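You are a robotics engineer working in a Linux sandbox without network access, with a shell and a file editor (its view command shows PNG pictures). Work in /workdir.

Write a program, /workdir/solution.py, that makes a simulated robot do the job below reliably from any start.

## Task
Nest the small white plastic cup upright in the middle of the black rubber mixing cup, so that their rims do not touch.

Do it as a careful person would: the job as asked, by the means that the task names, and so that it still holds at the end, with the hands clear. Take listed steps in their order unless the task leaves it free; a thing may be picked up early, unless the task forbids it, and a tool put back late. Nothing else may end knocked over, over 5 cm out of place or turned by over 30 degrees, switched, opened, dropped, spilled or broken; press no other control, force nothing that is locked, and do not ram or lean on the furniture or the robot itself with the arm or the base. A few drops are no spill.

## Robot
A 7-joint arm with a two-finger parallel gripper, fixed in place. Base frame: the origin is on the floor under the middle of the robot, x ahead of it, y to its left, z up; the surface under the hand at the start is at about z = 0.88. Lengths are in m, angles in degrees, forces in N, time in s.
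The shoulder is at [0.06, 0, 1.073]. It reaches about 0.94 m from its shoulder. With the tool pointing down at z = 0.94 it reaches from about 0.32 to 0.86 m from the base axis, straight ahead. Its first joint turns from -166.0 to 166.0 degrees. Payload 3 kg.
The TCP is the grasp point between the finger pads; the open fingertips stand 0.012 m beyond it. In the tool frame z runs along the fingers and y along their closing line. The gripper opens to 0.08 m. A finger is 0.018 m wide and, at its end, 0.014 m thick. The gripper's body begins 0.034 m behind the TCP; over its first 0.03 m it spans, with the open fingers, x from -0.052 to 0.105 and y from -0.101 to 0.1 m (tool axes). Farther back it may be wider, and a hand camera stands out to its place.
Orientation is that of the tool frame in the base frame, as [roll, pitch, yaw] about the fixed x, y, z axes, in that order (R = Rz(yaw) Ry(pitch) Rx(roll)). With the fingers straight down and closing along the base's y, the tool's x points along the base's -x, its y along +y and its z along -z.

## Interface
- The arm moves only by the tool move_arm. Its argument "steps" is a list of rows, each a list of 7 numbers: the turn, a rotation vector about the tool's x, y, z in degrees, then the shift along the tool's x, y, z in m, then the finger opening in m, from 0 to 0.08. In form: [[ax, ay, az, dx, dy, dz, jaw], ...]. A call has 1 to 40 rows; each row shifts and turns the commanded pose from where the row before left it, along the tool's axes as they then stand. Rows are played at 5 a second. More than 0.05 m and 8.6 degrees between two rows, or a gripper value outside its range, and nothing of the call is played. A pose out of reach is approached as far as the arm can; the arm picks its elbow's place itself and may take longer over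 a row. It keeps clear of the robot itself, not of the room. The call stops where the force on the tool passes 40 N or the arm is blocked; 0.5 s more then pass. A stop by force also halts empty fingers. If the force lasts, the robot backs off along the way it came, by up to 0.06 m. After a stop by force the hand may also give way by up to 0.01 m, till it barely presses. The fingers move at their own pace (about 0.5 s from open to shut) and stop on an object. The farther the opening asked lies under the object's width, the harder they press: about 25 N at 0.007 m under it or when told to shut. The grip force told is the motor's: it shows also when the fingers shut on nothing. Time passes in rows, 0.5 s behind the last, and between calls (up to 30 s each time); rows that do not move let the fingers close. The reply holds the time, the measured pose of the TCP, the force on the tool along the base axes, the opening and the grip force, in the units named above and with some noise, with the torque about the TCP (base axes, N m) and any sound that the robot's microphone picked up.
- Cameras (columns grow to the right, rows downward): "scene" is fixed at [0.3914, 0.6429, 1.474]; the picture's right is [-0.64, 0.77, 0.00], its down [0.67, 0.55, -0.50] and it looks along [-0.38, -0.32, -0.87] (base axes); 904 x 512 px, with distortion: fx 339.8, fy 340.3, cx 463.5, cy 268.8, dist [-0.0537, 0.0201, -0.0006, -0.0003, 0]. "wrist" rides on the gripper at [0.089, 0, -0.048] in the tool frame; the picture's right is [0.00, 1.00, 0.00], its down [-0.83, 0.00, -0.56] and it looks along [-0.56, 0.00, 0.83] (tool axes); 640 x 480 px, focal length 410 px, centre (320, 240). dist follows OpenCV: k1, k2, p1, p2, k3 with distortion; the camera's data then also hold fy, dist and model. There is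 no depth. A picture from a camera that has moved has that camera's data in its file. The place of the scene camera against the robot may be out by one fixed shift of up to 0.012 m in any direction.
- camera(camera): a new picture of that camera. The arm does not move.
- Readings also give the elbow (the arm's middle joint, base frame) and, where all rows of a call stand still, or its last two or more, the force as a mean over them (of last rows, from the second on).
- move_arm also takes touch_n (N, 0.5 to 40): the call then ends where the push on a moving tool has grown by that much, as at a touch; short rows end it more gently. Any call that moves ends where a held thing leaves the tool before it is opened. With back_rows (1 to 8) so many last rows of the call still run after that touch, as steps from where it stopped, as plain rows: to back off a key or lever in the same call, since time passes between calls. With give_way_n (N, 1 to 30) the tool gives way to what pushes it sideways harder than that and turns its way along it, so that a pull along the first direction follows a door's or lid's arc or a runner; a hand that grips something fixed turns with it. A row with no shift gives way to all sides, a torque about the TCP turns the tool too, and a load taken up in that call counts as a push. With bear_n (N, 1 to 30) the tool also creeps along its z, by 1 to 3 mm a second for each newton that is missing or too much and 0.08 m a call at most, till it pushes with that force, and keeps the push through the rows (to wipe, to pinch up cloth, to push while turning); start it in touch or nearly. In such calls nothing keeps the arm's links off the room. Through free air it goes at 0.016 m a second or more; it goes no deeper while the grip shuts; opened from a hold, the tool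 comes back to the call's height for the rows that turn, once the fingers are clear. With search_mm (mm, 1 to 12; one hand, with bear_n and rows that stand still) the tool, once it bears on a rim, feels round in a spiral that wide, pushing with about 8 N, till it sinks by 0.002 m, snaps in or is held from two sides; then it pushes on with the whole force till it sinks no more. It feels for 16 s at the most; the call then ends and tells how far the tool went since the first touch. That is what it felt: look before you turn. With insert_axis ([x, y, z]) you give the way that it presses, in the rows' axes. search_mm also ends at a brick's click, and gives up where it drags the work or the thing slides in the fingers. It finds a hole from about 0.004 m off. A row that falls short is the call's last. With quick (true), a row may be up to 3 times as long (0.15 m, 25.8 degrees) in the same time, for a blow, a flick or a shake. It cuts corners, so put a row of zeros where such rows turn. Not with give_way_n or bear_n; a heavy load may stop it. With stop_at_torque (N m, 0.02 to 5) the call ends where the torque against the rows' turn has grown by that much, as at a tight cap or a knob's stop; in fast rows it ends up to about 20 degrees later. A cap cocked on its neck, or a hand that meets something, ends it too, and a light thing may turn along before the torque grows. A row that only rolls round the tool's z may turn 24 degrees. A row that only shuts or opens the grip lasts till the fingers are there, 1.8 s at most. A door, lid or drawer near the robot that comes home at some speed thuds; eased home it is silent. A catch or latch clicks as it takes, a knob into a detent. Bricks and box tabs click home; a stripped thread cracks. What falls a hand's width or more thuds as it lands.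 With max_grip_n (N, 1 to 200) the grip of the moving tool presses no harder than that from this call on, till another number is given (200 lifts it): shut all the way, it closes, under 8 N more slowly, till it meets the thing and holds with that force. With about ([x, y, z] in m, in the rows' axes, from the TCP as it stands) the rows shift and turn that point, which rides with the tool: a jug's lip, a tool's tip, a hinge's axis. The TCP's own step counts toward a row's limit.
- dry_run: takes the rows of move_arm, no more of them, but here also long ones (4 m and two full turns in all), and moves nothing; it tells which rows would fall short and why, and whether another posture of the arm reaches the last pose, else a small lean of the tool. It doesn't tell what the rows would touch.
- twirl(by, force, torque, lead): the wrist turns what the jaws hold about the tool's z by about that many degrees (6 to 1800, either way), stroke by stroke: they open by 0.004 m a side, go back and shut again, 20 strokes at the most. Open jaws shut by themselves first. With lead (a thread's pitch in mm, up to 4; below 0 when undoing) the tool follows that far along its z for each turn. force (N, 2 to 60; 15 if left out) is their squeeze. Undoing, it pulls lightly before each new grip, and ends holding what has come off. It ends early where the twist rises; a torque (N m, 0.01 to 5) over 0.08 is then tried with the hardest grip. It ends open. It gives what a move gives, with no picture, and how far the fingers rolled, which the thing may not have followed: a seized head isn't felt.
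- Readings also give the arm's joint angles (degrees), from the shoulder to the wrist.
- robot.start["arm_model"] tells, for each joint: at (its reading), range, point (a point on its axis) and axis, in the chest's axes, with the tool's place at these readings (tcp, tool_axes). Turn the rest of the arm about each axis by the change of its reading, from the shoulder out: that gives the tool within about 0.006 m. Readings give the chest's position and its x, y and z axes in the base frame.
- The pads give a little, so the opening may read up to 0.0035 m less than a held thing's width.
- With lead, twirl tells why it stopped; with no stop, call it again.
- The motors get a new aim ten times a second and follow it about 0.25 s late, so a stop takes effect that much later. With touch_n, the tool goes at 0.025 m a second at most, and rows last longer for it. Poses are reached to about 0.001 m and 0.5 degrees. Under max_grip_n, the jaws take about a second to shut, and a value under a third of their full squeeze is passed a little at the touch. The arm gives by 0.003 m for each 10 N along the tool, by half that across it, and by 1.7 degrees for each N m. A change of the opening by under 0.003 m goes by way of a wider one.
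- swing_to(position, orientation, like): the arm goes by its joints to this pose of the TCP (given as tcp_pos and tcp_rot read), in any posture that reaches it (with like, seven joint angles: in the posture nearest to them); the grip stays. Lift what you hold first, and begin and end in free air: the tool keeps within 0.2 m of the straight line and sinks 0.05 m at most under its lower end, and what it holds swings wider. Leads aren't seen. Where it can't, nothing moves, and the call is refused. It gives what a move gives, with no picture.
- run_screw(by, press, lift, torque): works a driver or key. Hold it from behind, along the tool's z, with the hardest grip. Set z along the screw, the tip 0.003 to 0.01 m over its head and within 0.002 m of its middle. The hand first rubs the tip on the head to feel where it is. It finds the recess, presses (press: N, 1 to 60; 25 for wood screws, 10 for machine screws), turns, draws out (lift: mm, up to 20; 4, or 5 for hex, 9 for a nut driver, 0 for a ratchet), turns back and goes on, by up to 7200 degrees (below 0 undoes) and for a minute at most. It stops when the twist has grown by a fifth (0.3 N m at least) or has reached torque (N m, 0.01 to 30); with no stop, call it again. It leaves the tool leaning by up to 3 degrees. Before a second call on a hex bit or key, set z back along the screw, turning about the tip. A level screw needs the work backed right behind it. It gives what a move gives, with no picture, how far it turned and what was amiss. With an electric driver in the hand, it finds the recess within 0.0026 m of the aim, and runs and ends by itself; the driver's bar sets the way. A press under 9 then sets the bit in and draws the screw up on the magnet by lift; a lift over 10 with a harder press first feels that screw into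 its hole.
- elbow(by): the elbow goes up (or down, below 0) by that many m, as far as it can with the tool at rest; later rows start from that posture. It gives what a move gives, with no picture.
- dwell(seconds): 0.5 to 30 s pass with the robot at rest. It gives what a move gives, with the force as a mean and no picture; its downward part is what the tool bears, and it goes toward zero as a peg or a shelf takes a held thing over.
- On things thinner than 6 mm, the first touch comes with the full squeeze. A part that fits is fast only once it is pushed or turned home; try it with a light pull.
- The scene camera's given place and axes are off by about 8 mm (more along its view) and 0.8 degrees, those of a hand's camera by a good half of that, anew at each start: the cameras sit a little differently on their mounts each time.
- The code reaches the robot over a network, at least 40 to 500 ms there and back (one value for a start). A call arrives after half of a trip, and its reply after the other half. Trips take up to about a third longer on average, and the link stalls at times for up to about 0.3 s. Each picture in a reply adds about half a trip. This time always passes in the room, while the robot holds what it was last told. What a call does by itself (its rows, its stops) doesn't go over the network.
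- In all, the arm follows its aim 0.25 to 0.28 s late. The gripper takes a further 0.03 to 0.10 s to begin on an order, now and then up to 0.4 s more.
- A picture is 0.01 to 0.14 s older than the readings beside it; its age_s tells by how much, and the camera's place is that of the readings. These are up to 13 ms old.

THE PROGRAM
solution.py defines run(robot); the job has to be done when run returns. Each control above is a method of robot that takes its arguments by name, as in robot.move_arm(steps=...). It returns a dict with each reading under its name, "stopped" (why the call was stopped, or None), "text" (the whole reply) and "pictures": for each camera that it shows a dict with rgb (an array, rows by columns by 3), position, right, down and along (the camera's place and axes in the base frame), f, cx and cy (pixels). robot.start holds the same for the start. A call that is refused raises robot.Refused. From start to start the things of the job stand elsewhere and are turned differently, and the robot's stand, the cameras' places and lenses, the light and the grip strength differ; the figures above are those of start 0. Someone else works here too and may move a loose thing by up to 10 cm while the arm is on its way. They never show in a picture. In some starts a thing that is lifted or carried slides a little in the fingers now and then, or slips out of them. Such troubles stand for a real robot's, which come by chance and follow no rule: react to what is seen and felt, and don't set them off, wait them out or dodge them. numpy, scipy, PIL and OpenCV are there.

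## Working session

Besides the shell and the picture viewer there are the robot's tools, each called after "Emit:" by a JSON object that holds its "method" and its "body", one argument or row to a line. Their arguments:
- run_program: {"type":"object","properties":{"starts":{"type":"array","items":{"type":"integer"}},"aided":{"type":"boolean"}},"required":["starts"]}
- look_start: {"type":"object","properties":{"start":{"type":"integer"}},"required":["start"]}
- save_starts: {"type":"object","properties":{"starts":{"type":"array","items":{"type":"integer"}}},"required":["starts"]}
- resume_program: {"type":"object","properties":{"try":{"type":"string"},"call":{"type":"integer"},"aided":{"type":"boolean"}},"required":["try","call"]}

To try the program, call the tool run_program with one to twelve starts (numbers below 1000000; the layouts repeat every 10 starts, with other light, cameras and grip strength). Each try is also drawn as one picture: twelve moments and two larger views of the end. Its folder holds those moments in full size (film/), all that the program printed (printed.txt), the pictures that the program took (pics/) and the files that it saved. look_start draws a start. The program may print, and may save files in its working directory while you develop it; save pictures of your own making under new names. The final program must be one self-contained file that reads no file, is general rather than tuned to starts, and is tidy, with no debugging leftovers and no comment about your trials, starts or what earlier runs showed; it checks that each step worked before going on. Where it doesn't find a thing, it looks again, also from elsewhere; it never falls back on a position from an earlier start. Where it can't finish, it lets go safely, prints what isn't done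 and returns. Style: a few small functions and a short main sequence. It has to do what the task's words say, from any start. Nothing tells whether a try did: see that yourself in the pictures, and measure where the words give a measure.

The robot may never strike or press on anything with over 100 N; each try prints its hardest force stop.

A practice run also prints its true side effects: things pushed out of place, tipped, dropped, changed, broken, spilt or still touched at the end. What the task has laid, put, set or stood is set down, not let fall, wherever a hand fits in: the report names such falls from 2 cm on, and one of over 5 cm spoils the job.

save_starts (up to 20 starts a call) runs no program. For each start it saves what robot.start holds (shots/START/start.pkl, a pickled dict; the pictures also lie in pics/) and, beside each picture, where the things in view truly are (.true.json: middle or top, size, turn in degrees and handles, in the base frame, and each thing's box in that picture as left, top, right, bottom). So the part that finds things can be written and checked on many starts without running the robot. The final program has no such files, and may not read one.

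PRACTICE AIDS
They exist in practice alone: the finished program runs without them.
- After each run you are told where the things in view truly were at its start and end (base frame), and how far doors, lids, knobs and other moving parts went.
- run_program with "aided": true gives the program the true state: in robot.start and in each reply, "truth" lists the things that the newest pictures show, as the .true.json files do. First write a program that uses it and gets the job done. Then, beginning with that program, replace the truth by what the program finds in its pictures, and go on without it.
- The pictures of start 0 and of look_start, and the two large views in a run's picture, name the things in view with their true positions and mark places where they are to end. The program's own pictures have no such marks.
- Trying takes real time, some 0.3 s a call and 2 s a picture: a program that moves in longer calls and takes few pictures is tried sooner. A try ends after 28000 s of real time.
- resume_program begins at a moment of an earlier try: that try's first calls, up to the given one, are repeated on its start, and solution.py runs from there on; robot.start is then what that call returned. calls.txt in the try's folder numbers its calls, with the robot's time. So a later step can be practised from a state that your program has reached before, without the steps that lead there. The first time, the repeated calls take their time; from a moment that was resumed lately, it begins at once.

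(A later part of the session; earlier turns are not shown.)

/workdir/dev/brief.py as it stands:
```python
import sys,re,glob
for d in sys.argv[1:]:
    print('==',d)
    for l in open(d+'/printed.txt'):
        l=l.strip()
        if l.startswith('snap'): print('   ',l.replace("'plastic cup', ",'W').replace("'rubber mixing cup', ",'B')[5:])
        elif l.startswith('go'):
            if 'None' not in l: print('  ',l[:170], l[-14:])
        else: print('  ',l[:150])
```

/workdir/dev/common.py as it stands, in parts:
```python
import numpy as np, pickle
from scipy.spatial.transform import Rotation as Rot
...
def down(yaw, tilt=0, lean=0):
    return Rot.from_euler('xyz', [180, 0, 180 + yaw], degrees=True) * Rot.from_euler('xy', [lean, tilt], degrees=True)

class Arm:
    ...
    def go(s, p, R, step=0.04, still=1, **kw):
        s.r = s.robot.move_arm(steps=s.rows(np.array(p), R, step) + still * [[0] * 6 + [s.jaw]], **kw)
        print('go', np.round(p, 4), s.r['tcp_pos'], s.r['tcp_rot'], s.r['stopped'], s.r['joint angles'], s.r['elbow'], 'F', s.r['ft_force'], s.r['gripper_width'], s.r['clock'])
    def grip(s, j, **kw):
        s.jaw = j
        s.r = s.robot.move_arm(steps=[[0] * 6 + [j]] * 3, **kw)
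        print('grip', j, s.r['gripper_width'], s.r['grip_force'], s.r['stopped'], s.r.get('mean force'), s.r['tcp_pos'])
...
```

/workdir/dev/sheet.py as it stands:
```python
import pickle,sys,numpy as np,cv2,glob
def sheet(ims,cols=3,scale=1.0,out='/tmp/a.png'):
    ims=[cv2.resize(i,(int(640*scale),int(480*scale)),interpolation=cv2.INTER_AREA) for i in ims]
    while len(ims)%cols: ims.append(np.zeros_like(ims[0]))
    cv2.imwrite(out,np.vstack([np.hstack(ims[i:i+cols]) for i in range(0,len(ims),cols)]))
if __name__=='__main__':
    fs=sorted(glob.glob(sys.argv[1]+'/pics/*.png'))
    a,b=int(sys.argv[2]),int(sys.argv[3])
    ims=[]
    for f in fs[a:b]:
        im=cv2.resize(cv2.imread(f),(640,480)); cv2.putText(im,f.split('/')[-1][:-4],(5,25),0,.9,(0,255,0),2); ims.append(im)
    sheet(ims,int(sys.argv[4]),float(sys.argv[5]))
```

```bash
cd /workdir; python3 dev/brief.py runs/004_start1 | head -24 | cut -c1-250; grep -n "^go" runs/004_start1/printed.txt | head -8 | cut -c1-260; python3 dev/sheet.py runs/004_start1 2 10 4 0.6
```

```text
== runs/004_start1
   [('plastic cup', [0.18, 0.686, 0.914]), ('rubber mixing cup', [0.791, 0.189, 0.92])]
    b [(W[0.18, 0.686, 0.914], 0, [0.88, 0.948]), (B[0.791, 0.189, 0.92], 0, [0.88, 0.961])]
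    w [(W[0.18, 0.686, 0.914], 0, [0.88, 0.948]), (B[0.791, 0.189, 0.92], 0, [0.88, 0.961])]
    w [(W[0.18, 0.686, 0.914], 0, [0.88, 0.948]), (B[0.791, 0.189, 0.92], 0, [0.88, 0.961])]
    pre [(W[0.18, 0.686, 0.914], 0, [0.88, 0.948]), (B[0.791, 0.189, 0.92], 0, [0.88, 0.961])]
   go [0.1741 0.6523 0.948 ] [0.1734, 0.647, 0.9687] [163.1, 0.0, 169.9] stopped in row 6: the force on the tool changed by as much as was asked; the commanded pose now lies 9] 0.0298 13.5
    at [(W[0.18, 0.686, 0.914], 0, [0.88, 0.948]), (B[0.791, 0.189, 0.92], 0, [0.88, 0.961])]
   grip 0.0 0.0001 29.4 None [0.34, 0.2, 0.25] [0.1734, 0.647, 0.9685]
    held [(W[0.18, 0.686, 0.914], 0, [0.88, 0.948]), (B[0.791, 0.189, 0.92], 0, [0.88, 0.961])]
    held [(W[0.18, 0.686, 0.914], 0, [0.88, 0.948]), (B[0.791, 0.189, 0.92], 0, [0.88, 0.961])]
    held [(W[0.18, 0.686, 0.914], 0, [0.88, 0.948]), (B[0.791, 0.189, 0.92], 0, [0.88, 0.961])]
   grip 0.03 0.03 0.0 None [-0.15, 0.05, 0.17] [0.1611, 0.5826, 1.176]
    lost [(W[0.18, 0.686, 0.914], 0, [0.88, 0.948]), (B[0.791, 0.189, 0.92], 0, [0.88, 0.961])]
    w [(W[0.18, 0.686, 0.914], 0, [0.88, 0.948]), (B[0.791, 0.189, 0.92], 0, [0.88, 0.961])]
    w [(W[0.18, 0.686, 0.914], 0, [0.88, 0.948]), (B[0.791, 0.189, 0.92], 0, [0.88, 0.961])]
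    pre [(W[0.18, 0.686, 0.914], 0, [0.88, 0.948]), (B[0.791, 0.189, 0.92], 0, [0.88, 0.961])]
   go [0.1741 0.6523 0.948 ] [0.1728, 0.647, 0.9688] [163.1, 0.0, 170.2] stopped in row 6: the force on the tool changed by as much as was asked; the commanded pose now lies 0.2] 0.03 27.6
    at [(W[0.18, 0.686, 0.914], 0, [0.88, 0.948]), (B[0.791, 0.189, 0.92], 0, [0.88, 0.961])]
   grip 0.0 0.0 29.6 None [-0.13, 0.08, 0.06] [0.1727, 0.6473, 0.9687]
    held [(W[0.18, 0.686, 0.914], 0, [0.88, 0.948]), (B[0.791, 0.189, 0.92], 0, [0.88, 0.961])]
    held [(W[0.18, 0.686, 0.914], 0, [0.88, 0.948]), (B[0.791, 0.189, 0.92], 0, [0.88, 0.961])]
    held [(W[0.18, 0.686, 0.914], 0, [0.88, 0.948]), (B[0.791, 0.189, 0.92], 0, [0.88, 0.961])]
   grip 0.03 0.0302 0.1 None [0.12, 0.11, 0.12] [0.163, 0.583, 1.1783]
2:go [0.69   0.1629 1.1815] [0.69, 0.1618, 1.1807] [163.1, 0.2, 104.4] None [19.3, 5.8, -5.0, 100.1, 0.4, 57.3, 89.7] [0.1716, 0.031, 1.3791] F [-0.5, -0.6, -0.1] 0.0298 2.8
4:go [0.162  0.5832 1.1775] [0.1601, 0.5835, 1.18] [162.6, 0.2, 170.3] None [51.1, -5.4, 28.2, 113.3, 3.2, 54.2, 87.8] [0.0559, 0.059, 1.3934] F [0.3, 0.2, 0.0] 0.0298 7.2
6:go [0.1681 0.6178 1.0628] [0.1675, 0.6178, 1.0623] [163.1, -0.3, 169.9] None [51.7, 7.2, 29.1, 117.1, -5.2, 39.7, 93.8] [0.096, 0.1117, 1.3776] F [0.0, -0.2, 0.0] 0.0298 9.0
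8:go [0.1721 0.6408 0.9863] [0.1722, 0.6401, 0.9869] [163.1, 0.2, 170.3] None [54.5, 17.5, 26.4, 116.0, -14.0, 31.9, 99.1] [0.1258, 0.1561, 1.3523] F [0.0, 0.0, 0.1] 0.0298 10.5
10:go [0.1721 0.6408 0.9863] [0.173, 0.6411, 0.9859] [163.0, 0.2, 169.8] None [54.7, 17.8, 26.1, 115.8, -14.3, 31.9, 99.8] [0.1285, 0.1596, 1.3506] F [-0.4, 0.1, -0.3] 0.0298 11.7
11:go [0.1741 0.6523 0.948 ] [0.1734, 0.647, 0.9687] [163.1, 0.0, 169.9] stopped in row 6: the force on the tool changed by as much as was asked; the commanded pose now lies on the row's line, as far along as the tool got [57.6, 19.9, 23.1, 115.0, -14.5, 30.2,
15:go [0.1716 0.6379 0.9958] [0.1714, 0.6372, 0.9963] [162.8, -0.3, 170.3] None [55.8, 15.8, 24.9, 116.7, -11.1, 32.2, 97.2] [0.1219, 0.1508, 1.3537] F [0.3, 0.0, -0.6] 0.0001 16.3
17:go [0.162  0.5832 1.1775] [0.1611, 0.5825, 1.1761] [163.0, 0.0, 170.3] None [51.8, -5.3, 27.3, 113.5, 3.3, 54.2, 87.6] [0.0554, 0.0575, 1.3948] F [0.0, -0.4, -0.5] 0.0001 18.3
```

View /tmp/a.png

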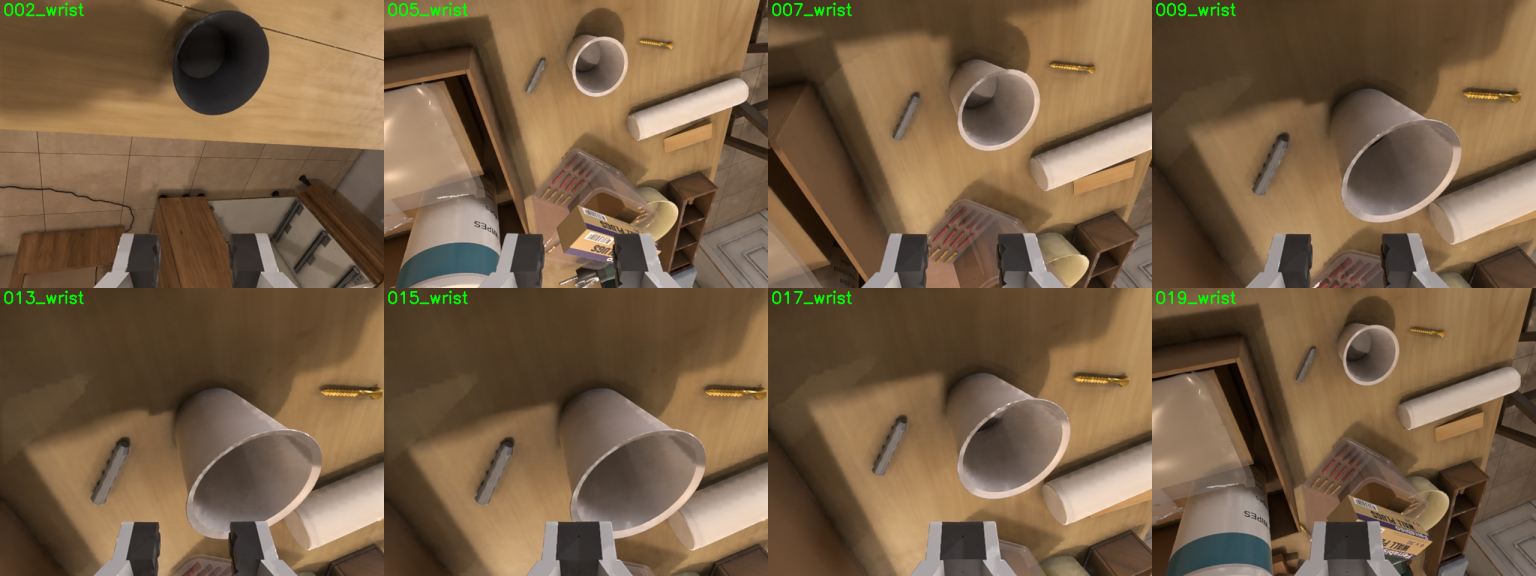

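```bash
cd /workdir; sed -i "s/^import numpy as np, pickle/import numpy as np, pickle, builtins\ndef print(*a):\n    with open('dbg.txt', 'a') as f: builtins.print(*a, file=f)/" dev/common.py; sed -i "s#/printed.txt#/dbg.txt#" dev/brief.py; cat dev/common.py > solution.py; cat >> solution.py <<'E'

def run(robot):
    T = {t['name']: t for t in robot.start['truth']}
    a = Arm(robot)
    def snap(tag, cam='wrist'):
        T.update(a.snap(tag, cam))
    def inside(c, z0, depth=0.015, tilt=0):
        th = np.arctan2(c[1], c[0] - 0.06)
        R = down(np.degrees(th), -tilt, 0)
        z = R.apply([0, 0, 1])
        return np.array([c[0], c[1], z0 - depth]) - z * 0.012, R, z
    W = lambda: np.array(T['plastic cup']['centre'])
    B = lambda: np.array(T['rubber mixing cup']['centre'])
    a.jaw = 0.0
    p, R, z = inside(B(), 0.952)
    a.go([0.55, 0.1, 1.22], down(0))
    a.go([0.55, 0.1, 1.25], down(120))
    a.go([0.55, 0.1, 1.30], down(120, -60)); a.snap('mast')
    a.go([0.55, 0.1, 1.30], down(120, -90)); a.snap('mast')
    a.go([0.55, 0.1, 1.30], down(120, -130)); a.snap('mast')
    a.go([0.55, 0.1, 1.25], down(120))
    a.go([0.55, 0.1, 1.19], down(0))
    for tilt, dx in ((0, 0), (15, 0), (0, 0.004)):
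        p, R, z = inside(W() + [dx, dx, 0], 0.948, tilt=tilt)
        if not a.log[-1][0] == 'up': a.go(p - z * 0.22, R)
        a.go(p - z * 0.04, R); snap('pre')
        a.go(p, R, step=0.005, touch_n=4, still=0); snap('at')
        for j in (0.024, 0.028, 0.032, 0.036, 0.04):
            a.grip(j)
        snap('held')
        a.go(p + [0, 0, 0.05], R); snap('held')
        print(a.r['text'])
        a.go(p + [0, 0, 0.01], R); snap('held')
        a.go(p + [0, 0, -0.01], R, step=0.002, touch_n=2, still=0); snap('down')
        a.grip(0.0); snap('open')
        a.go(p + [0, 0, 0.05], R); snap('up')
E
```

```text
(no output)
```

Emit:
{"method": "run_program", "body": {
  "starts": [4],
  "aided": true
}}

```text
start 4: the program ran to its end; ended at 95 s after 71 calls; force stops 1, the hardest at 40 N; side effects: none; picture: runs/005_start4/film.png
truly, at the start (base frame, m): plastic cup middle [0.233, 0.697, 0.914], turned 173.0 degrees; rubber mixing cup middle [0.664, 0.127, 0.92], turned -91.0 degrees; lid middle [0.342, 0.44, 1.08], turned -90.0 degrees; shelf pin bag middle [0.325, 0.292, 0.901]; hand wipe tub middle [0.342, 0.44, 0.982], turned -90.0 degrees; cover cap bag middle [0.202, 0.389, 0.974]; fittings carton middle [0.265, 0.37, 0.929], turned -94.0 degrees; hinge pack middle [0.197, 0.375, 0.921], turned -94.0 degrees; plastic packer middle [0.49, 0.41, 0.883], turned -75.0 degrees
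truly, at the end (base frame, m): plastic cup middle [0.261, 0.69, 0.914], turned 171.0 degrees; rubber mixing cup middle [0.664, 0.127, 0.92], turned -91.0 degrees; wall plug middle [0.365, 0.63, 0.887], turned 126.0 degrees; wall plug middle [0.379, 0.642, 0.887], turned 126.0 degrees; wall plug box middle [0.426, 0.645, 1.026], turned -139.0 degrees; hanger screw middle [0.19, 0.8, 0.884], turned 70.0 degrees; wall plug middle [0.392, 0.653, 0.887], turned -49.0 degrees; wall plug middle [0.404, 0.665, 0.887], turned 129.0 degrees; wall plug tub middle [0.435, 0.634, 0.942], turned -49.0 degrees; sealant cartridge middle [0.315, 0.866, 0.903], turned 2.0 degrees; wall plug refill middle [0.463, 0.659, 0.936], turned -49.0 degrees; carpenter pencil middle [0.355, 0.847, 0.883], turned -87.0 degrees; spirit level middle [0.045, 0.62, 0.914], turned -87.0 degrees; wooden wedge middle [0.4, 0.88, 0.889], turned -82.0 degrees; hand wipe tub middle [0.342, 0.44, 0.982], turned -90.0 degrees; lid middle [0.342, 0.44, 1.08], turned -90.0 degrees
```

```bash
cd /workdir; python3 dev/brief.py runs/005_start4 | sed 's/, (B\[0.664.*//' | grep -v -E "^   (chest|elbow|joint|ft_t|clock)" | cut -c1-200; python3 dev/sheet.py runs/005_start4 2 14 4 0.6
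```

```text
== runs/005_start4
    mast [(W[0.233, 0.697, 0.914], 0, [0.88, 0.948])
    mast [(W[0.233, 0.697, 0.914], 0, [0.88, 0.948])
    mast [(W[0.233, 0.697, 0.914], 0, [0.88, 0.948])
    pre [(W[0.233, 0.697, 0.914], 0, [0.88, 0.948])
    at [(W[0.233, 0.697, 0.914], 0, [0.88, 0.948])
   grip 0.024 0.024 0.1 None [0.05, 0.03, 0.2] [0.2352, 0.6984, 0.946]
   grip 0.028 0.0271 0.0 None [0.16, -0.13, -0.05] [0.2352, 0.6984, 0.946]
   grip 0.032 0.0293 0.1 None [-0.31, 0.27, 0.11] [0.2352, 0.6984, 0.946]
   grip 0.036 0.0311 0.0 None [0.0, -0.03, -0.01] [0.2352, 0.6984, 0.946]
   grip 0.04 0.0324 0.1 None [-0.08, -0.06, -0.14] [0.2352, 0.6984, 0.946]
    held [(W[0.235, 0.697, 0.915], 1, [0.88, 0.95])
    held [(W[0.233, 0.696, 0.963], 1, [0.928, 0.998])
   tcp_pos: [0.2334, 0.6981, 0.9945]
   tcp_rot: [180.0, -0.4, -104.0]
   ft_force: [1.0, -0.5, -0.5]
   gripper_width: 0.0324
   grip_force: 0.1
    held [(W[0.231, 0.694, 0.922], 1, [0.887, 0.957])
   go [0.233 0.697 0.935] [0.2341, 0.6972, 0.9456] [-179.7, 0.1, -103.5] stopped in row 7: the force on the tool changed by as much as was asked; the commanded pose now lies 1] 0.0324 52.7
    down [(W[0.234, 0.696, 0.914], 0, [0.88, 0.949])
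   grip 0.0 0.0 21.8 None [-0.05, -0.08, 0.13] [0.234, 0.6972, 0.9456]
    open [(W[0.235, 0.695, 0.914], 0, [0.88, 0.948])
    up [(W[0.235, 0.695, 0.914], 0, [0.88, 0.948])
    pre [(W[0.235, 0.695, 0.914], 0, [0.88, 0.948])
   go [0.2342 0.692  0.9446] [0.2326, 0.6855, 0.971] [179.8, 15.0, -104.5] stopped in row 5: the force on the tool changed by as much as was asked; the commanded pose now li  0.2] 0.0 60.2
    at [(W[0.235, 0.695, 0.914], 0, [0.88, 0.948])
   grip 0.024 0.0239 0.0 None [-0.26, -0.05, 0.25] [0.2326, 0.6855, 0.9711]
   grip 0.028 0.028 0.1 None [0.05, -0.02, 0.19] [0.2326, 0.6855, 0.9711]
   grip 0.032 0.0322 0.0 None [-0.01, 0.03, -0.41] [0.2326, 0.6855, 0.9711]
   grip 0.036 0.036 0.1 None [0.07, -0.05, 0.09] [0.2326, 0.6855, 0.9711]
   grip 0.04 0.0401 0.0 None [0.03, 0.05, -0.19] [0.2326, 0.6855, 0.9711]
    held [(W[0.235, 0.695, 0.914], 0, [0.88, 0.948])
    held [(W[0.235, 0.695, 0.914], 0, [0.88, 0.948])
   tcp_pos: [0.233, 0.6931, 0.9953]
   tcp_rot: [179.8, 15.0, -104.1]
   ft_force: [-0.6, -0.6, -0.1]
   gripper_width: 0.0401
   grip_force: 0.1
    held [(W[0.235, 0.695, 0.913], 0, [0.878, 0.947])
   go [0.2342 0.692  0.9346] [0.2327, 0.693, 0.9593] [-179.9, 15.6, -103.9] stopped in row 2: the force on the tool changed by as much as was asked; the commanded pose now l 2] 0.0401 72.4
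    down [(W[0.235, 0.695, 0.913], 0, [0.879, 0.948])
   grip 0.0 0.0002 23.5 None [-1.28, 0.61, 2.97] [0.2332, 0.6924, 0.9594]
    open [(W[0.261, 0.69, 0.913], 1, [0.878, 0.948])
    up [(W[0.261, 0.69, 0.914], 0, [0.88, 0.948])
    pre [(W[0.261, 0.69, 0.914], 0, [0.88, 0.948])
   go [0.265 0.694 0.945] [0.2648, 0.6953, 0.9699] [-179.8, -0.1, -106.6] stopped in row 5: the force on the tool changed by as much as was asked; the commanded pose now lie 9] 0.0002 79.5
    at [(W[0.261, 0.69, 0.914], 0, [0.88, 0.948])
   grip 0.024 0.024 0.1 None [-0.1, -0.04, 0.14] [0.2649, 0.6953, 0.97]
   grip 0.028 0.028 0.1 None [-0.02, -0.42, -0.15] [0.2649, 0.6952, 0.97]
   grip 0.032 0.0321 0.1 None [0.08, 0.0, -0.02] [0.2649, 0.6952, 0.97]
   grip 0.036 0.036 0.0 None [0.14, 0.05, -0.32] [0.2649, 0.6952, 0.97]
   grip 0.04 0.0402 0.1 None [0.0, -0.07, 0.1] [0.2649, 0.6953, 0.97]
    held [(W[0.261, 0.69, 0.914], 0, [0.88, 0.948])
    held [(W[0.261, 0.69, 0.914], 0, [0.88, 0.948])
   tcp_pos: [0.265, 0.6949, 0.9948]
   tcp_rot: [179.7, 0.2, -106.6]
   ft_force: [-0.2, -0.6, 0.3]
   gripper_width: 0.0402
   grip_force: 0.1
   go [0.265 0.694 0.955] [0.264, 0.6945, 0.9697] [-179.5, -0.1, -106.1] stopped in row 2: the force on the tool passed its limit at 40 N (the readings are from after the st 8] 0.0402 89.7
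    held [(W[0.261, 0.69, 0.914], 0, [0.88, 0.948])
   go [0.265 0.694 0.935] [0.2645, 0.6942, 0.9697] [-179.7, -0.1, -106.1] stopped in row 3: the force on the tool changed by as much as was asked; the commanded pose now lie 3] 0.0402 91.3
    down [(W[0.261, 0.69, 0.914], 0, [0.88, 0.948])
   grip 0.0 0.0004 24.7 None [0.2, 0.03, 0.36] [0.2644, 0.6942, 0.9698]
    open [(W[0.261, 0.69, 0.914], 0, [0.88, 0.948])
    up [(W[0.261, 0.69, 0.914], 0, [0.88, 0.948])
```

View /tmp/a.png

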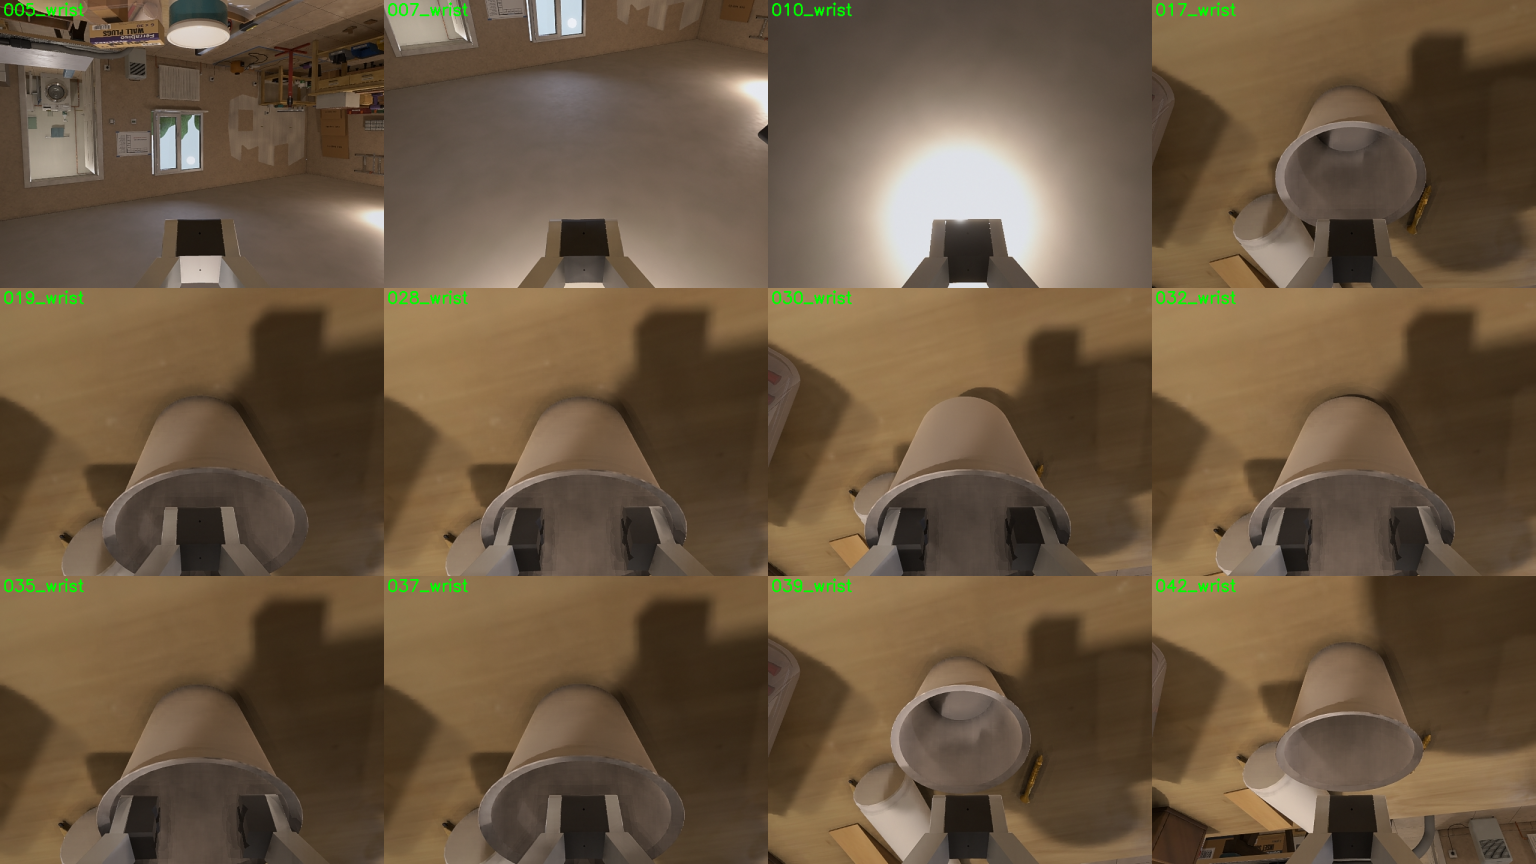

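```bash
cd /workdir; cat dev/common.py > solution.py; cat >> solution.py <<'E'

def run(robot):
    T = {t['name']: t for t in robot.start['truth']}
    a = Arm(robot)
    def snap(tag, cam='wrist'):
        T.update(a.snap(tag, cam))
    W = lambda: np.array(T['plastic cup']['centre'])
    a.jaw = 0.0
    first = True
    for yaw, tilt, lean, dx, dy, depth, jaw in ((-90, 0, 0, 0.004, 0.003, .013, .04), (-90, 0, -6, 0, 0, .013, .04), (-90, 0, -11, 0, 0, .013, .04), (-90, -12, 0, 0, 0, .013, .04), (-90, -20, 0, 0, 0, .013, .04), (-90, 0, 0, 0, 0, .008, .036), (-90, 0, 0, 0, 0, .018, .05)):
        c = W()
        R = down(np.degrees(np.arctan2(c[1], c[0] - 0.06)) + yaw, tilt, lean)
        z = R.apply([0, 0, 1])
        p = np.array([c[0] + dx, c[1] + dy, 0.948 - depth]) - z * 0.012
        print('TEST', yaw, tilt, lean, dx, dy, depth, jaw, p)
        if first: a.go(p + [0, -0.03, 0.22], R)
        first = False
        a.go(p + [0, 0, 0.04], R)
        a.go(p, R, step=0.005, touch_n=4, still=0)
        if a.r['stopped']: 
            a.go(p + [0, 0, 0.05], R); continue
        a.grip(0.022); a.grip(jaw)
        snap('held')
        a.go(p + [0, 0, 0.05], R); snap('lifted')
        robot.dwell(seconds=15); a.grip(jaw); snap('lifted15')
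        a.go(p + [0, 0, 0.01], R)
        a.go(p + [0, 0, -0.01], R, step=0.002, touch_n=2, still=0); snap('down')
        a.grip(0.0)
        a.go(p + [0, 0, 0.05], R); snap('up')
E
```

```text
(no output)
```

Emit:
{"method": "run_program", "body": {
  "starts": [8],
  "aided": true
}}

```text
start 8: the program ran to its end; ended at 292 s after 113 calls; force stops 0; side effects: none; picture: runs/006_start8/film.png
truly, at the start (base frame, m): plastic cup middle [0.201, 0.741, 0.914], turned -79.0 degrees; rubber mixing cup middle [0.82, 0.244, 0.92], turned -131.0 degrees; cover cap bag middle [0.152, 0.439, 0.974]; lid middle [0.292, 0.49, 1.08], turned -90.0 degrees; hinge pack middle [0.147, 0.425, 0.921], turned -94.0 degrees; fittings carton middle [0.215, 0.42, 0.929], turned -94.0 degrees; hand wipe tub middle [0.292, 0.49, 0.982], turned -90.0 degrees; spirit level middle [-0.005, 0.67, 0.914], turned -87.0 degrees; shelf pin bag middle [0.275, 0.342, 0.901]; wall plug middle [0.14, 0.66, 0.885], turned -40.0 degrees
truly, at the end (base frame, m): plastic cup middle [0.203, 0.75, 0.914], turned -74.0 degrees; rubber mixing cup middle [0.82, 0.244, 0.92], turned -131.0 degrees; wall plug middle [0.14, 0.66, 0.885], turned -40.0 degrees; wall plug middle [0.311, 0.682, 0.887], turned 125.0 degrees; wall plug box middle [0.37, 0.696, 1.026], turned -140.0 degrees; sealant cartridge middle [0.265, 0.916, 0.903], turned 2.0 degrees; wall plug middle [0.338, 0.65, 0.887], turned 128.0 degrees; wall plug tub middle [0.38, 0.685, 0.942], turned -50.0 degrees; wall plug middle [0.353, 0.661, 0.887], turned 136.0 degrees; wall plug middle [0.365, 0.671, 0.887], turned -47.0 degrees; carpenter pencil middle [0.305, 0.897, 0.883], turned -87.0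 degrees; wall plug middle [0.377, 0.684, 0.887], turned -54.0 degrees; wall plug refill middle [0.409, 0.709, 0.936], turned -50.0 degrees; spirit level middle [-0.005, 0.67, 0.914], turned -87.0 degrees; wall plug middle [0.367, 0.618, 0.887], turned 131.0 degrees; wall plug middle [0.379, 0.629, 0.887], turned 124.0 degrees
```

```bash
cd /workdir; python3 dev/brief.py runs/006_start8 | sed 's/, (B\[0.82.*//; s/stopped in row.*/STOP/' | grep -v "grip 0.022\|grip 0.0 " | cut -c1-110; grep "^go" runs/006_start8/dbg.txt | head -12 | sed 's/stopped in row[^[]*//' | cut -c1-200
```

```text
== runs/006_start8
   TEST -90 0 0 0.004 0.003 0.013 0.04 [0.205 0.744 0.947]
   grip 0.04 0.0322 0.1 None [0.05, 0.02, -0.14] [0.2076, 0.7444, 0.9466]
    held [(W[0.205, 0.745, 0.915], 1, [0.88, 0.95])
    lifted [(W[0.203, 0.745, 0.965], 1, [0.93, 1.0])
   grip 0.04 0.0324 0.0 None [-0.18, 0.04, -0.07] [0.2055, 0.7444, 0.9968]
    lifted15 [(W[0.203, 0.745, 0.965], 1, [0.93, 1.0])
   go [0.205 0.744 0.937] [0.2052, 0.7442, 0.9464] [-179.9, 0.0, 169.2] STOP
    down [(W[0.203, 0.745, 0.915], 1, [0.88, 0.95])
    up [(W[0.203, 0.745, 0.914], 0, [0.88, 0.948])
   TEST -90 0 -6 0 0 0.013 0.04 [0.20276355 0.74376815 0.94693426]
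   grip 0.04 0.0321 0.0 None [0.14, 0.0, 0.05] [0.2026, 0.743, 0.9475]
    held [(W[0.202, 0.744, 0.915], 2, [0.879, 0.951])
    lifted [(W[0.204, 0.745, 0.965], 2, [0.929, 1.002])
   grip 0.04 0.0321 0.0 None [0.09, 0.03, -0.18] [0.2043, 0.7432, 0.9978]
    lifted15 [(W[0.204, 0.744, 0.965], 2, [0.929, 1.001])
   go [0.2028 0.7438 0.9369] [0.2028, 0.7446, 0.9475] [174.0, -0.1, 169.2] STOP
    down [(W[0.203, 0.746, 0.915], 2, [0.879, 0.951])
    up [(W[0.203, 0.746, 0.914], 0, [0.88, 0.948])
   TEST -90 0 -11 0 0 0.013 0.04 [0.20256894 0.74375123 0.94677953]
   grip 0.04 0.0314 0.1 None [-0.02, -0.35, 2.36] [0.2016, 0.7424, 0.9467]
    held [(W[0.202, 0.744, 0.916], 4, [0.878, 0.954])
    lifted [(W[0.204, 0.746, 0.965], 5, [0.927, 1.003])
   grip 0.04 0.0316 0.0 None [0.05, 0.09, -0.13] [0.2028, 0.7438, 0.9952]
    lifted15 [(W[0.204, 0.746, 0.965], 5, [0.926, 1.003])
   go [0.2026 0.7438 0.9368] [0.2021, 0.7439, 0.9469] [168.9, -0.2, 169.3] STOP
    down [(W[0.203, 0.746, 0.916], 5, [0.878, 0.955])
    up [(W[0.203, 0.747, 0.914], 0, [0.88, 0.948])
   TEST -90 -12 0 0 0 0.013 0.04 [0.20054956 0.74746909 0.94673777]
   grip 0.04 0.0316 0.0 None [0.03, -0.01, -0.23] [0.2011, 0.7461, 0.9461]
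    held [(W[0.203, 0.746, 0.915], 1, [0.88, 0.95])
    lifted [(W[0.202, 0.75, 0.967], 1, [0.932, 1.003])
   grip 0.04 0.0318 0.0 None [0.1, 0.11, -0.08] [0.2003, 0.7497, 0.9982]
    lifted15 [(W[0.202, 0.75, 0.967], 2, [0.931, 1.002])
   go [0.2005 0.7475 0.9367] [0.201, 0.7478, 0.9463] [179.9, 12.0, 169.0] STOP
    down [(W[0.203, 0.748, 0.915], 2, [0.879, 0.951])
    up [(W[0.203, 0.749, 0.914], 0, [0.88, 0.948])
   TEST -90 -20 0 0 0 0.013 0.04 [0.19896858 0.74976968 0.94627631]
   grip 0.04 0.031 0.0 None [0.14, -0.06, -0.05] [0.1983, 0.749, 0.9463]
    held [(W[0.203, 0.748, 0.915], 0, [0.88, 0.949])
    lifted [(W[0.203, 0.748, 0.965], 0, [0.931, 1.0])
   grip 0.04 0.0311 0.1 None [0.04, -0.24, 0.06] [0.1987, 0.7492, 0.9968]
    lifted15 [(W[0.203, 0.748, 0.965], 0, [0.931, 1.0])
   go [0.199  0.7498 0.9363] [0.1994, 0.7505, 0.9465] [-180.0, 19.9, 169.4] STOP
    down [(W[0.204, 0.75, 0.914], 0, [0.88, 0.949])
    up [(W[0.204, 0.749, 0.914], 0, [0.88, 0.948])
   TEST -90 0 0 0 0 0.008 0.036 [0.204 0.749 0.952]
   grip 0.036 0.0316 0.0 None [0.06, 0.03, 0.05] [0.2047, 0.7482, 0.9519]
    held [(W[0.204, 0.749, 0.914], 0, [0.88, 0.949])
    lifted [(W[0.205, 0.749, 0.965], 1, [0.93, 1.0])
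   grip 0.036 0.0316 0.0 None [-0.11, 0.12, 0.22] [0.205, 0.7491, 1.0022]
    lifted15 [(W[0.205, 0.749, 0.965], 1, [0.93, 0.999])
   go [0.204 0.749 0.942] [0.2033, 0.7491, 0.952] [179.9, -0.2, 169.0] STOP
    down [(W[0.202, 0.749, 0.914], 0, [0.88, 0.949])
    up [(W[0.202, 0.75, 0.914], 0, [0.88, 0.948])
   TEST -90 0 0 0 0 0.018 0.05 [0.202 0.75  0.942]
   grip 0.05 0.0326 0.1 None [0.03, -0.08, -0.16] [0.2027, 0.7496, 0.9421]
    held [(W[0.202, 0.75, 0.914], 0, [0.88, 0.949])
    lifted [(W[0.202, 0.751, 0.964], 0, [0.93, 0.998])
   grip 0.05 0.0326 0.1 None [-0.05, -0.15, -0.07] [0.2019, 0.7512, 0.9919]
    lifted15 [(W[0.202, 0.751, 0.964], 0, [0.93, 0.998])
   go [0.202 0.75  0.932] [0.2027, 0.75, 0.9424] [-179.9, 0.0, 169.3] STOP
    down [(W[0.203, 0.75, 0.914], 0, [0.88, 0.949])
    up [(W[0.203, 0.75, 0.914], 0, [0.88, 0.948])
go [0.205 0.714 1.167] [0.2043, 0.7142, 1.1665] [180.0, 0.0, 169.2] None [79.6, 39.0, -2.0, 47.4, 1.2, 93.6, 89.0] [0.11, 0.2581, 1.2678] F [0.2, 0.8, 0.2] 0.0002 4.0
go [0.205 0.744 0.987] [0.2022, 0.7433, 0.9872] [-179.9, 0.0, 169.2] None [79.8, 44.1, -1.1, 65.1, 0.8, 70.9, 89.7] [0.1093, 0.2755, 1.2432] F [0.6, -0.1, -0.3] 0.0002 6.2
go [0.205 0.744 0.947] [0.2076, 0.7444, 0.9465] [180.0, 0.0, 169.2] None [79.4, 46.5, -1.0, 67.0, 0.8, 66.6, 89.3] [0.1143, 0.2799, 1.2287] F [0.3, 0.4, 0.1] 0.0002 8.9
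go [0.205 0.744 0.997] [0.2054, 0.7444, 0.9969] [-179.9, 0.0, 169.2] None [79.4, 44.2, -0.8, 63.5, 0.6, 72.4, 89.5] [0.1136, 0.2756, 1.244] F [-0.2, -0.5, -0.5] 0.0322 18.9
go [0.205 0.744 0.957] [0.2051, 0.7438, 0.9572] [180.0, 0.0, 169.2] None [79.4, 45.7, -0.6, 66.7, 0.5, 67.6, 89.6] [0.1114, 0.2796, 1.2357] F [0.4, 0.1, 0.3] 0.0324 38.6
go [0.205 0.744 0.937] [0.2052, 0.7442, 0.9464] [-179.9, 0.0, 169.2] [79.4, 46.3, -0.6, 67.3, 0.5, 66.5, 89.6] [0.1156, 0.28, 1.2325] F [-0.2, 0.4, 1.0] 0.0324 41.1
go [0.205 0.744 0.997] [0.2051, 0.7451, 0.9954] [-179.9, 0.0, 169.2] None [79.3, 44.5, -0.5, 63.2, 0.3, 72.4, 89.7] [0.1111, 0.2758, 1.2425] F [0.8, -0.9, -0.3] 0.0001 45.0
go [0.2028 0.7438 0.9869] [0.2027, 0.7431, 0.9875] [173.6, 0.0, 169.2] None [79.4, 38.8, -0.4, 75.6, 0.3, 59.1, 89.8] [0.1099, 0.2578, 1.2674] F [0.0, -0.1, -0.2] 0.0001 47.0
go [0.2028 0.7438 0.9469] [0.2026, 0.743, 0.9477] [174.2, -0.1, 169.2] None [79.3, 41.5, -0.2, 77.0, 0.3, 55.7, 89.8] [0.1106, 0.2633, 1.2564] F [0.8, 0.1, 0.4] 0.0001 49.7
go [0.2028 0.7438 0.9969] [0.2044, 0.7432, 0.9981] [174.0, -0.1, 169.2] None [79.1, 38.7, -0.1, 74.2, 0.2, 61.0, 89.8] [0.1099, 0.2567, 1.2683] F [0.0, -0.1, -0.2] 0.0321 59.7
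go [0.2028 0.7438 0.9569] [0.2025, 0.7427, 0.9564] [174.0, -0.1, 169.2] None [79.1, 40.7, 0.1, 77.0, 0.0, 56.2, 89.9] [0.1086, 0.2668, 1.2589] F [1.2, -0.2, 0.0] 0.0321 79.7
go [0.2028 0.7438 0.9369] [0.2028, 0.7446, 0.9475] [174.0, -0.1, 169.2] [79.1, 41.7, 0.1, 76.6, 0.0, 55.7, 89.9] [0.1102, 0.2648, 1.2545] F [0.2, -0.5, 0.7] 0.0321 81.8
```

```bash
cd /workdir; cat > solution.py <<'E'
import numpy as np, pickle, builtins
from scipy.spatial.transform import Rotation as Rot
def print(*a):
    with open('dbg.txt', 'a') as f: builtins.print(*a, file=f)
SHOULDER = np.array([0.06, 0, 1.073]); UP = np.array([0, 0, 1.0])
def bearing(p): return np.degrees(np.arctan2(p[1], p[0] - SHOULDER[0]))
def attitude(place, turn, pitch=0, lean=0):
    return (Rot.from_euler('ZY', [bearing(place), -lean], degrees=True) * Rot.from_euler('ZXY', [180 + turn, 180, pitch], degrees=True))
def to_polar(p, R):
    roll, pitch, yaw = R.as_euler('xyz', degrees=True)
    return np.array([np.hypot(*(p - SHOULDER)[:2]), bearing(p), p[2], roll % 360, pitch, (yaw - bearing(p) - 45) % 360 + 45])
def from_polar(q):
    a = np.radians(q[:, 1])
    return np.c_[SHOULDER[0] + q[:, 0] * np.cos(a), q[:, 0] * np.sin(a), q[:, 2]], Rot.from_euler('xyz', np.c_[q[:, 3:5], q[:, 5] + q[:, 1]], degrees=True)
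class Arm:
    def __init__(s, robot):
        s.robot, s.r, s.jaw, s.log = robot, robot.start, 0.0, []
    def pose(s): return np.array(s.r['tcp_pos']), Rot.from_euler('xyz', s.r['tcp_rot'], degrees=True)
    def go(s, p, R, step=0.04, **kw):
        a, b = to_polar(*s.pose()), to_polar(p, R)
        for n in range(2, 400):
            P, Q = from_polar(np.linspace(a, b, n))
            turns, shifts = (Q[:-1].inv() * Q[1:]).as_rotvec(degrees=True), Q[:-1].inv().apply(np.diff(P, axis=0))
            if np.linalg.norm(turns, axis=1).max() < 8.3 and np.linalg.norm(shifts, axis=1).max() < step: break
        rows = np.c_[turns, shifts, np.full(n - 1, s.jaw)].tolist() + [[0] * 6 + [s.jaw]]
        for i in range(0, len(rows), 40):
            s.r = s.robot.move_arm(steps=rows[i:i + 40], **kw)
            if s.r['stopped']: break
        print('go', np.round(p, 4), 'err', np.round((s.pose()[0] - p) * 1e3, 1), round(np.degrees((s.pose()[1].inv() * R).magnitude()), 1), s.r['stopped'], s.r['joint angles'], s.r['elbow'], s.r['gripper_width'], s.r['clock'])
    def grip(s, j):
        s.jaw = j
        s.r = s.robot.move_arm(steps=[[0] * 6 + [j]] * 2)
        print('grip', j, s.r['gripper_width'], s.r['stopped'])
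    def snap(s, tag, cam='wrist'):
        r = s.robot.camera(camera=cam)
        s.log.append((tag, r, s.r))
        T = {t['name']: t for t in r.get('truth', [])}
        print('snap', tag, [(n, t['centre'], t.get('tilt'), t.get('foot_top_z')) for n, t in T.items() if 'cup' in n])
        return T
def view(c, turn, pitch, lean, dist=0.29):
    R = attitude(c, turn, pitch, lean)
    return c - R.apply(np.array([-0.45, 0, 0.893]) * dist + [0.089, 0, -0.048]), R
def run(robot):
    T = {t['name']: t for t in robot.start['truth']}
    a = Arm(robot)
    def snap(tag, cam='wrist'): T.update(a.snap(tag, cam))
    W = lambda: np.array([*T['plastic cup']['centre'][:2], 0.948])
    B = lambda: np.array([*T['rubber mixing cup']['centre'][:2], 0.961])
    V = [(90, 20, 22), (90, 20, 8), (0, 20, 20), (-90, 20, 8), (-90, 20, 22)]
    for v in V[::-1]:
        a.go(*view(B(), *v)); snap('B')
    snap('scene', 'scene')
    for v in V:
        a.go(*view(W(), *v)); snap('W')
    R = attitude(W(), -90, -10); z = R.apply([0, 0, 1])
    p = W() - UP * 0.015 - z * 0.012
    out = np.array([np.cos(np.radians(bearing(p))), np.sin(np.radians(bearing(p))), 0])
    far = max(0, np.hypot(*(p - SHOULDER)[:2]) - 0.72)
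    a.go(p + UP * 0.2 - out * far, R)
    a.go(p + UP * 0.045, R, step=0.025); snap('hover')
    p = W() - UP * 0.015 - z * 0.012
    a.go(p + UP * 0.045, R)
    a.go(p, R, step=0.005, touch_n=3)
    if not a.r['stopped']:
        a.grip(0.022); a.grip(0.045); snap('held')
        a.go(p + UP * 0.06, R, step=0.015); snap('held')
        a.go(p + UP * 0.23 - out * far * 1.3, R, step=0.025); snap('held')
        R = attitude(B(), 0, -10); z = R.apply([0, 0, 1])
        p = B() - UP * 0.024 - z * 0.012
        out = np.array([np.cos(np.radians(bearing(p))), np.sin(np.radians(bearing(p))), 0])
        far = max(0, np.hypot(*(p - SHOULDER)[:2]) - 0.74)
        a.go(p + UP * 0.23 - out * far, R); snap('over')
        p = B() - UP * 0.024 - z * 0.012
        a.go(p + UP * 0.095, R, step=0.025); snap('over')
        p = B() - UP * 0.024 - z * 0.012
        a.go(p + UP * 0.03, R, step=0.01); snap('in')
        a.go(p - UP * 0.01, R, step=0.003, touch_n=2); snap('down')
        a.grip(0.0)
        a.go(p + UP * 0.06, R, step=0.01); snap('up')
        for v in V[2:4]:
            a.go(*view(B(), *v)); snap('N')
        snap('scene', 'scene')
    pickle.dump(a.log, open('log.pkl', 'wb'))
E
cat > dev/brief.py <<'E'
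import sys,re
for d in sys.argv[1:]:
    print('==',d); last=None
    for l in open(d+'/dbg.txt'):
        l=l.strip()
        if l.startswith('snap'):
            t=l.replace("'plastic cup', ",'W').replace("'rubber mixing cup', ",'B')[5:]
            body=t[t.index(' '):]
            if body!=last: print('   ',t)
            last=body
        elif l.startswith('go'):
            e=[float(x) for x in re.search(r'err \[([^\]]*)\]',l).group(1).split()]
            if 'None' not in l or max(map(abs,e))>5: print('  ',re.sub(r'stopped in row[^[]{0,45}[^[]*',lambda m:m.group(0)[:60],l)[:220])
        elif not l.startswith('grip 0.022'): print('  ',l[:150])
E
```

```text
(no output)
```

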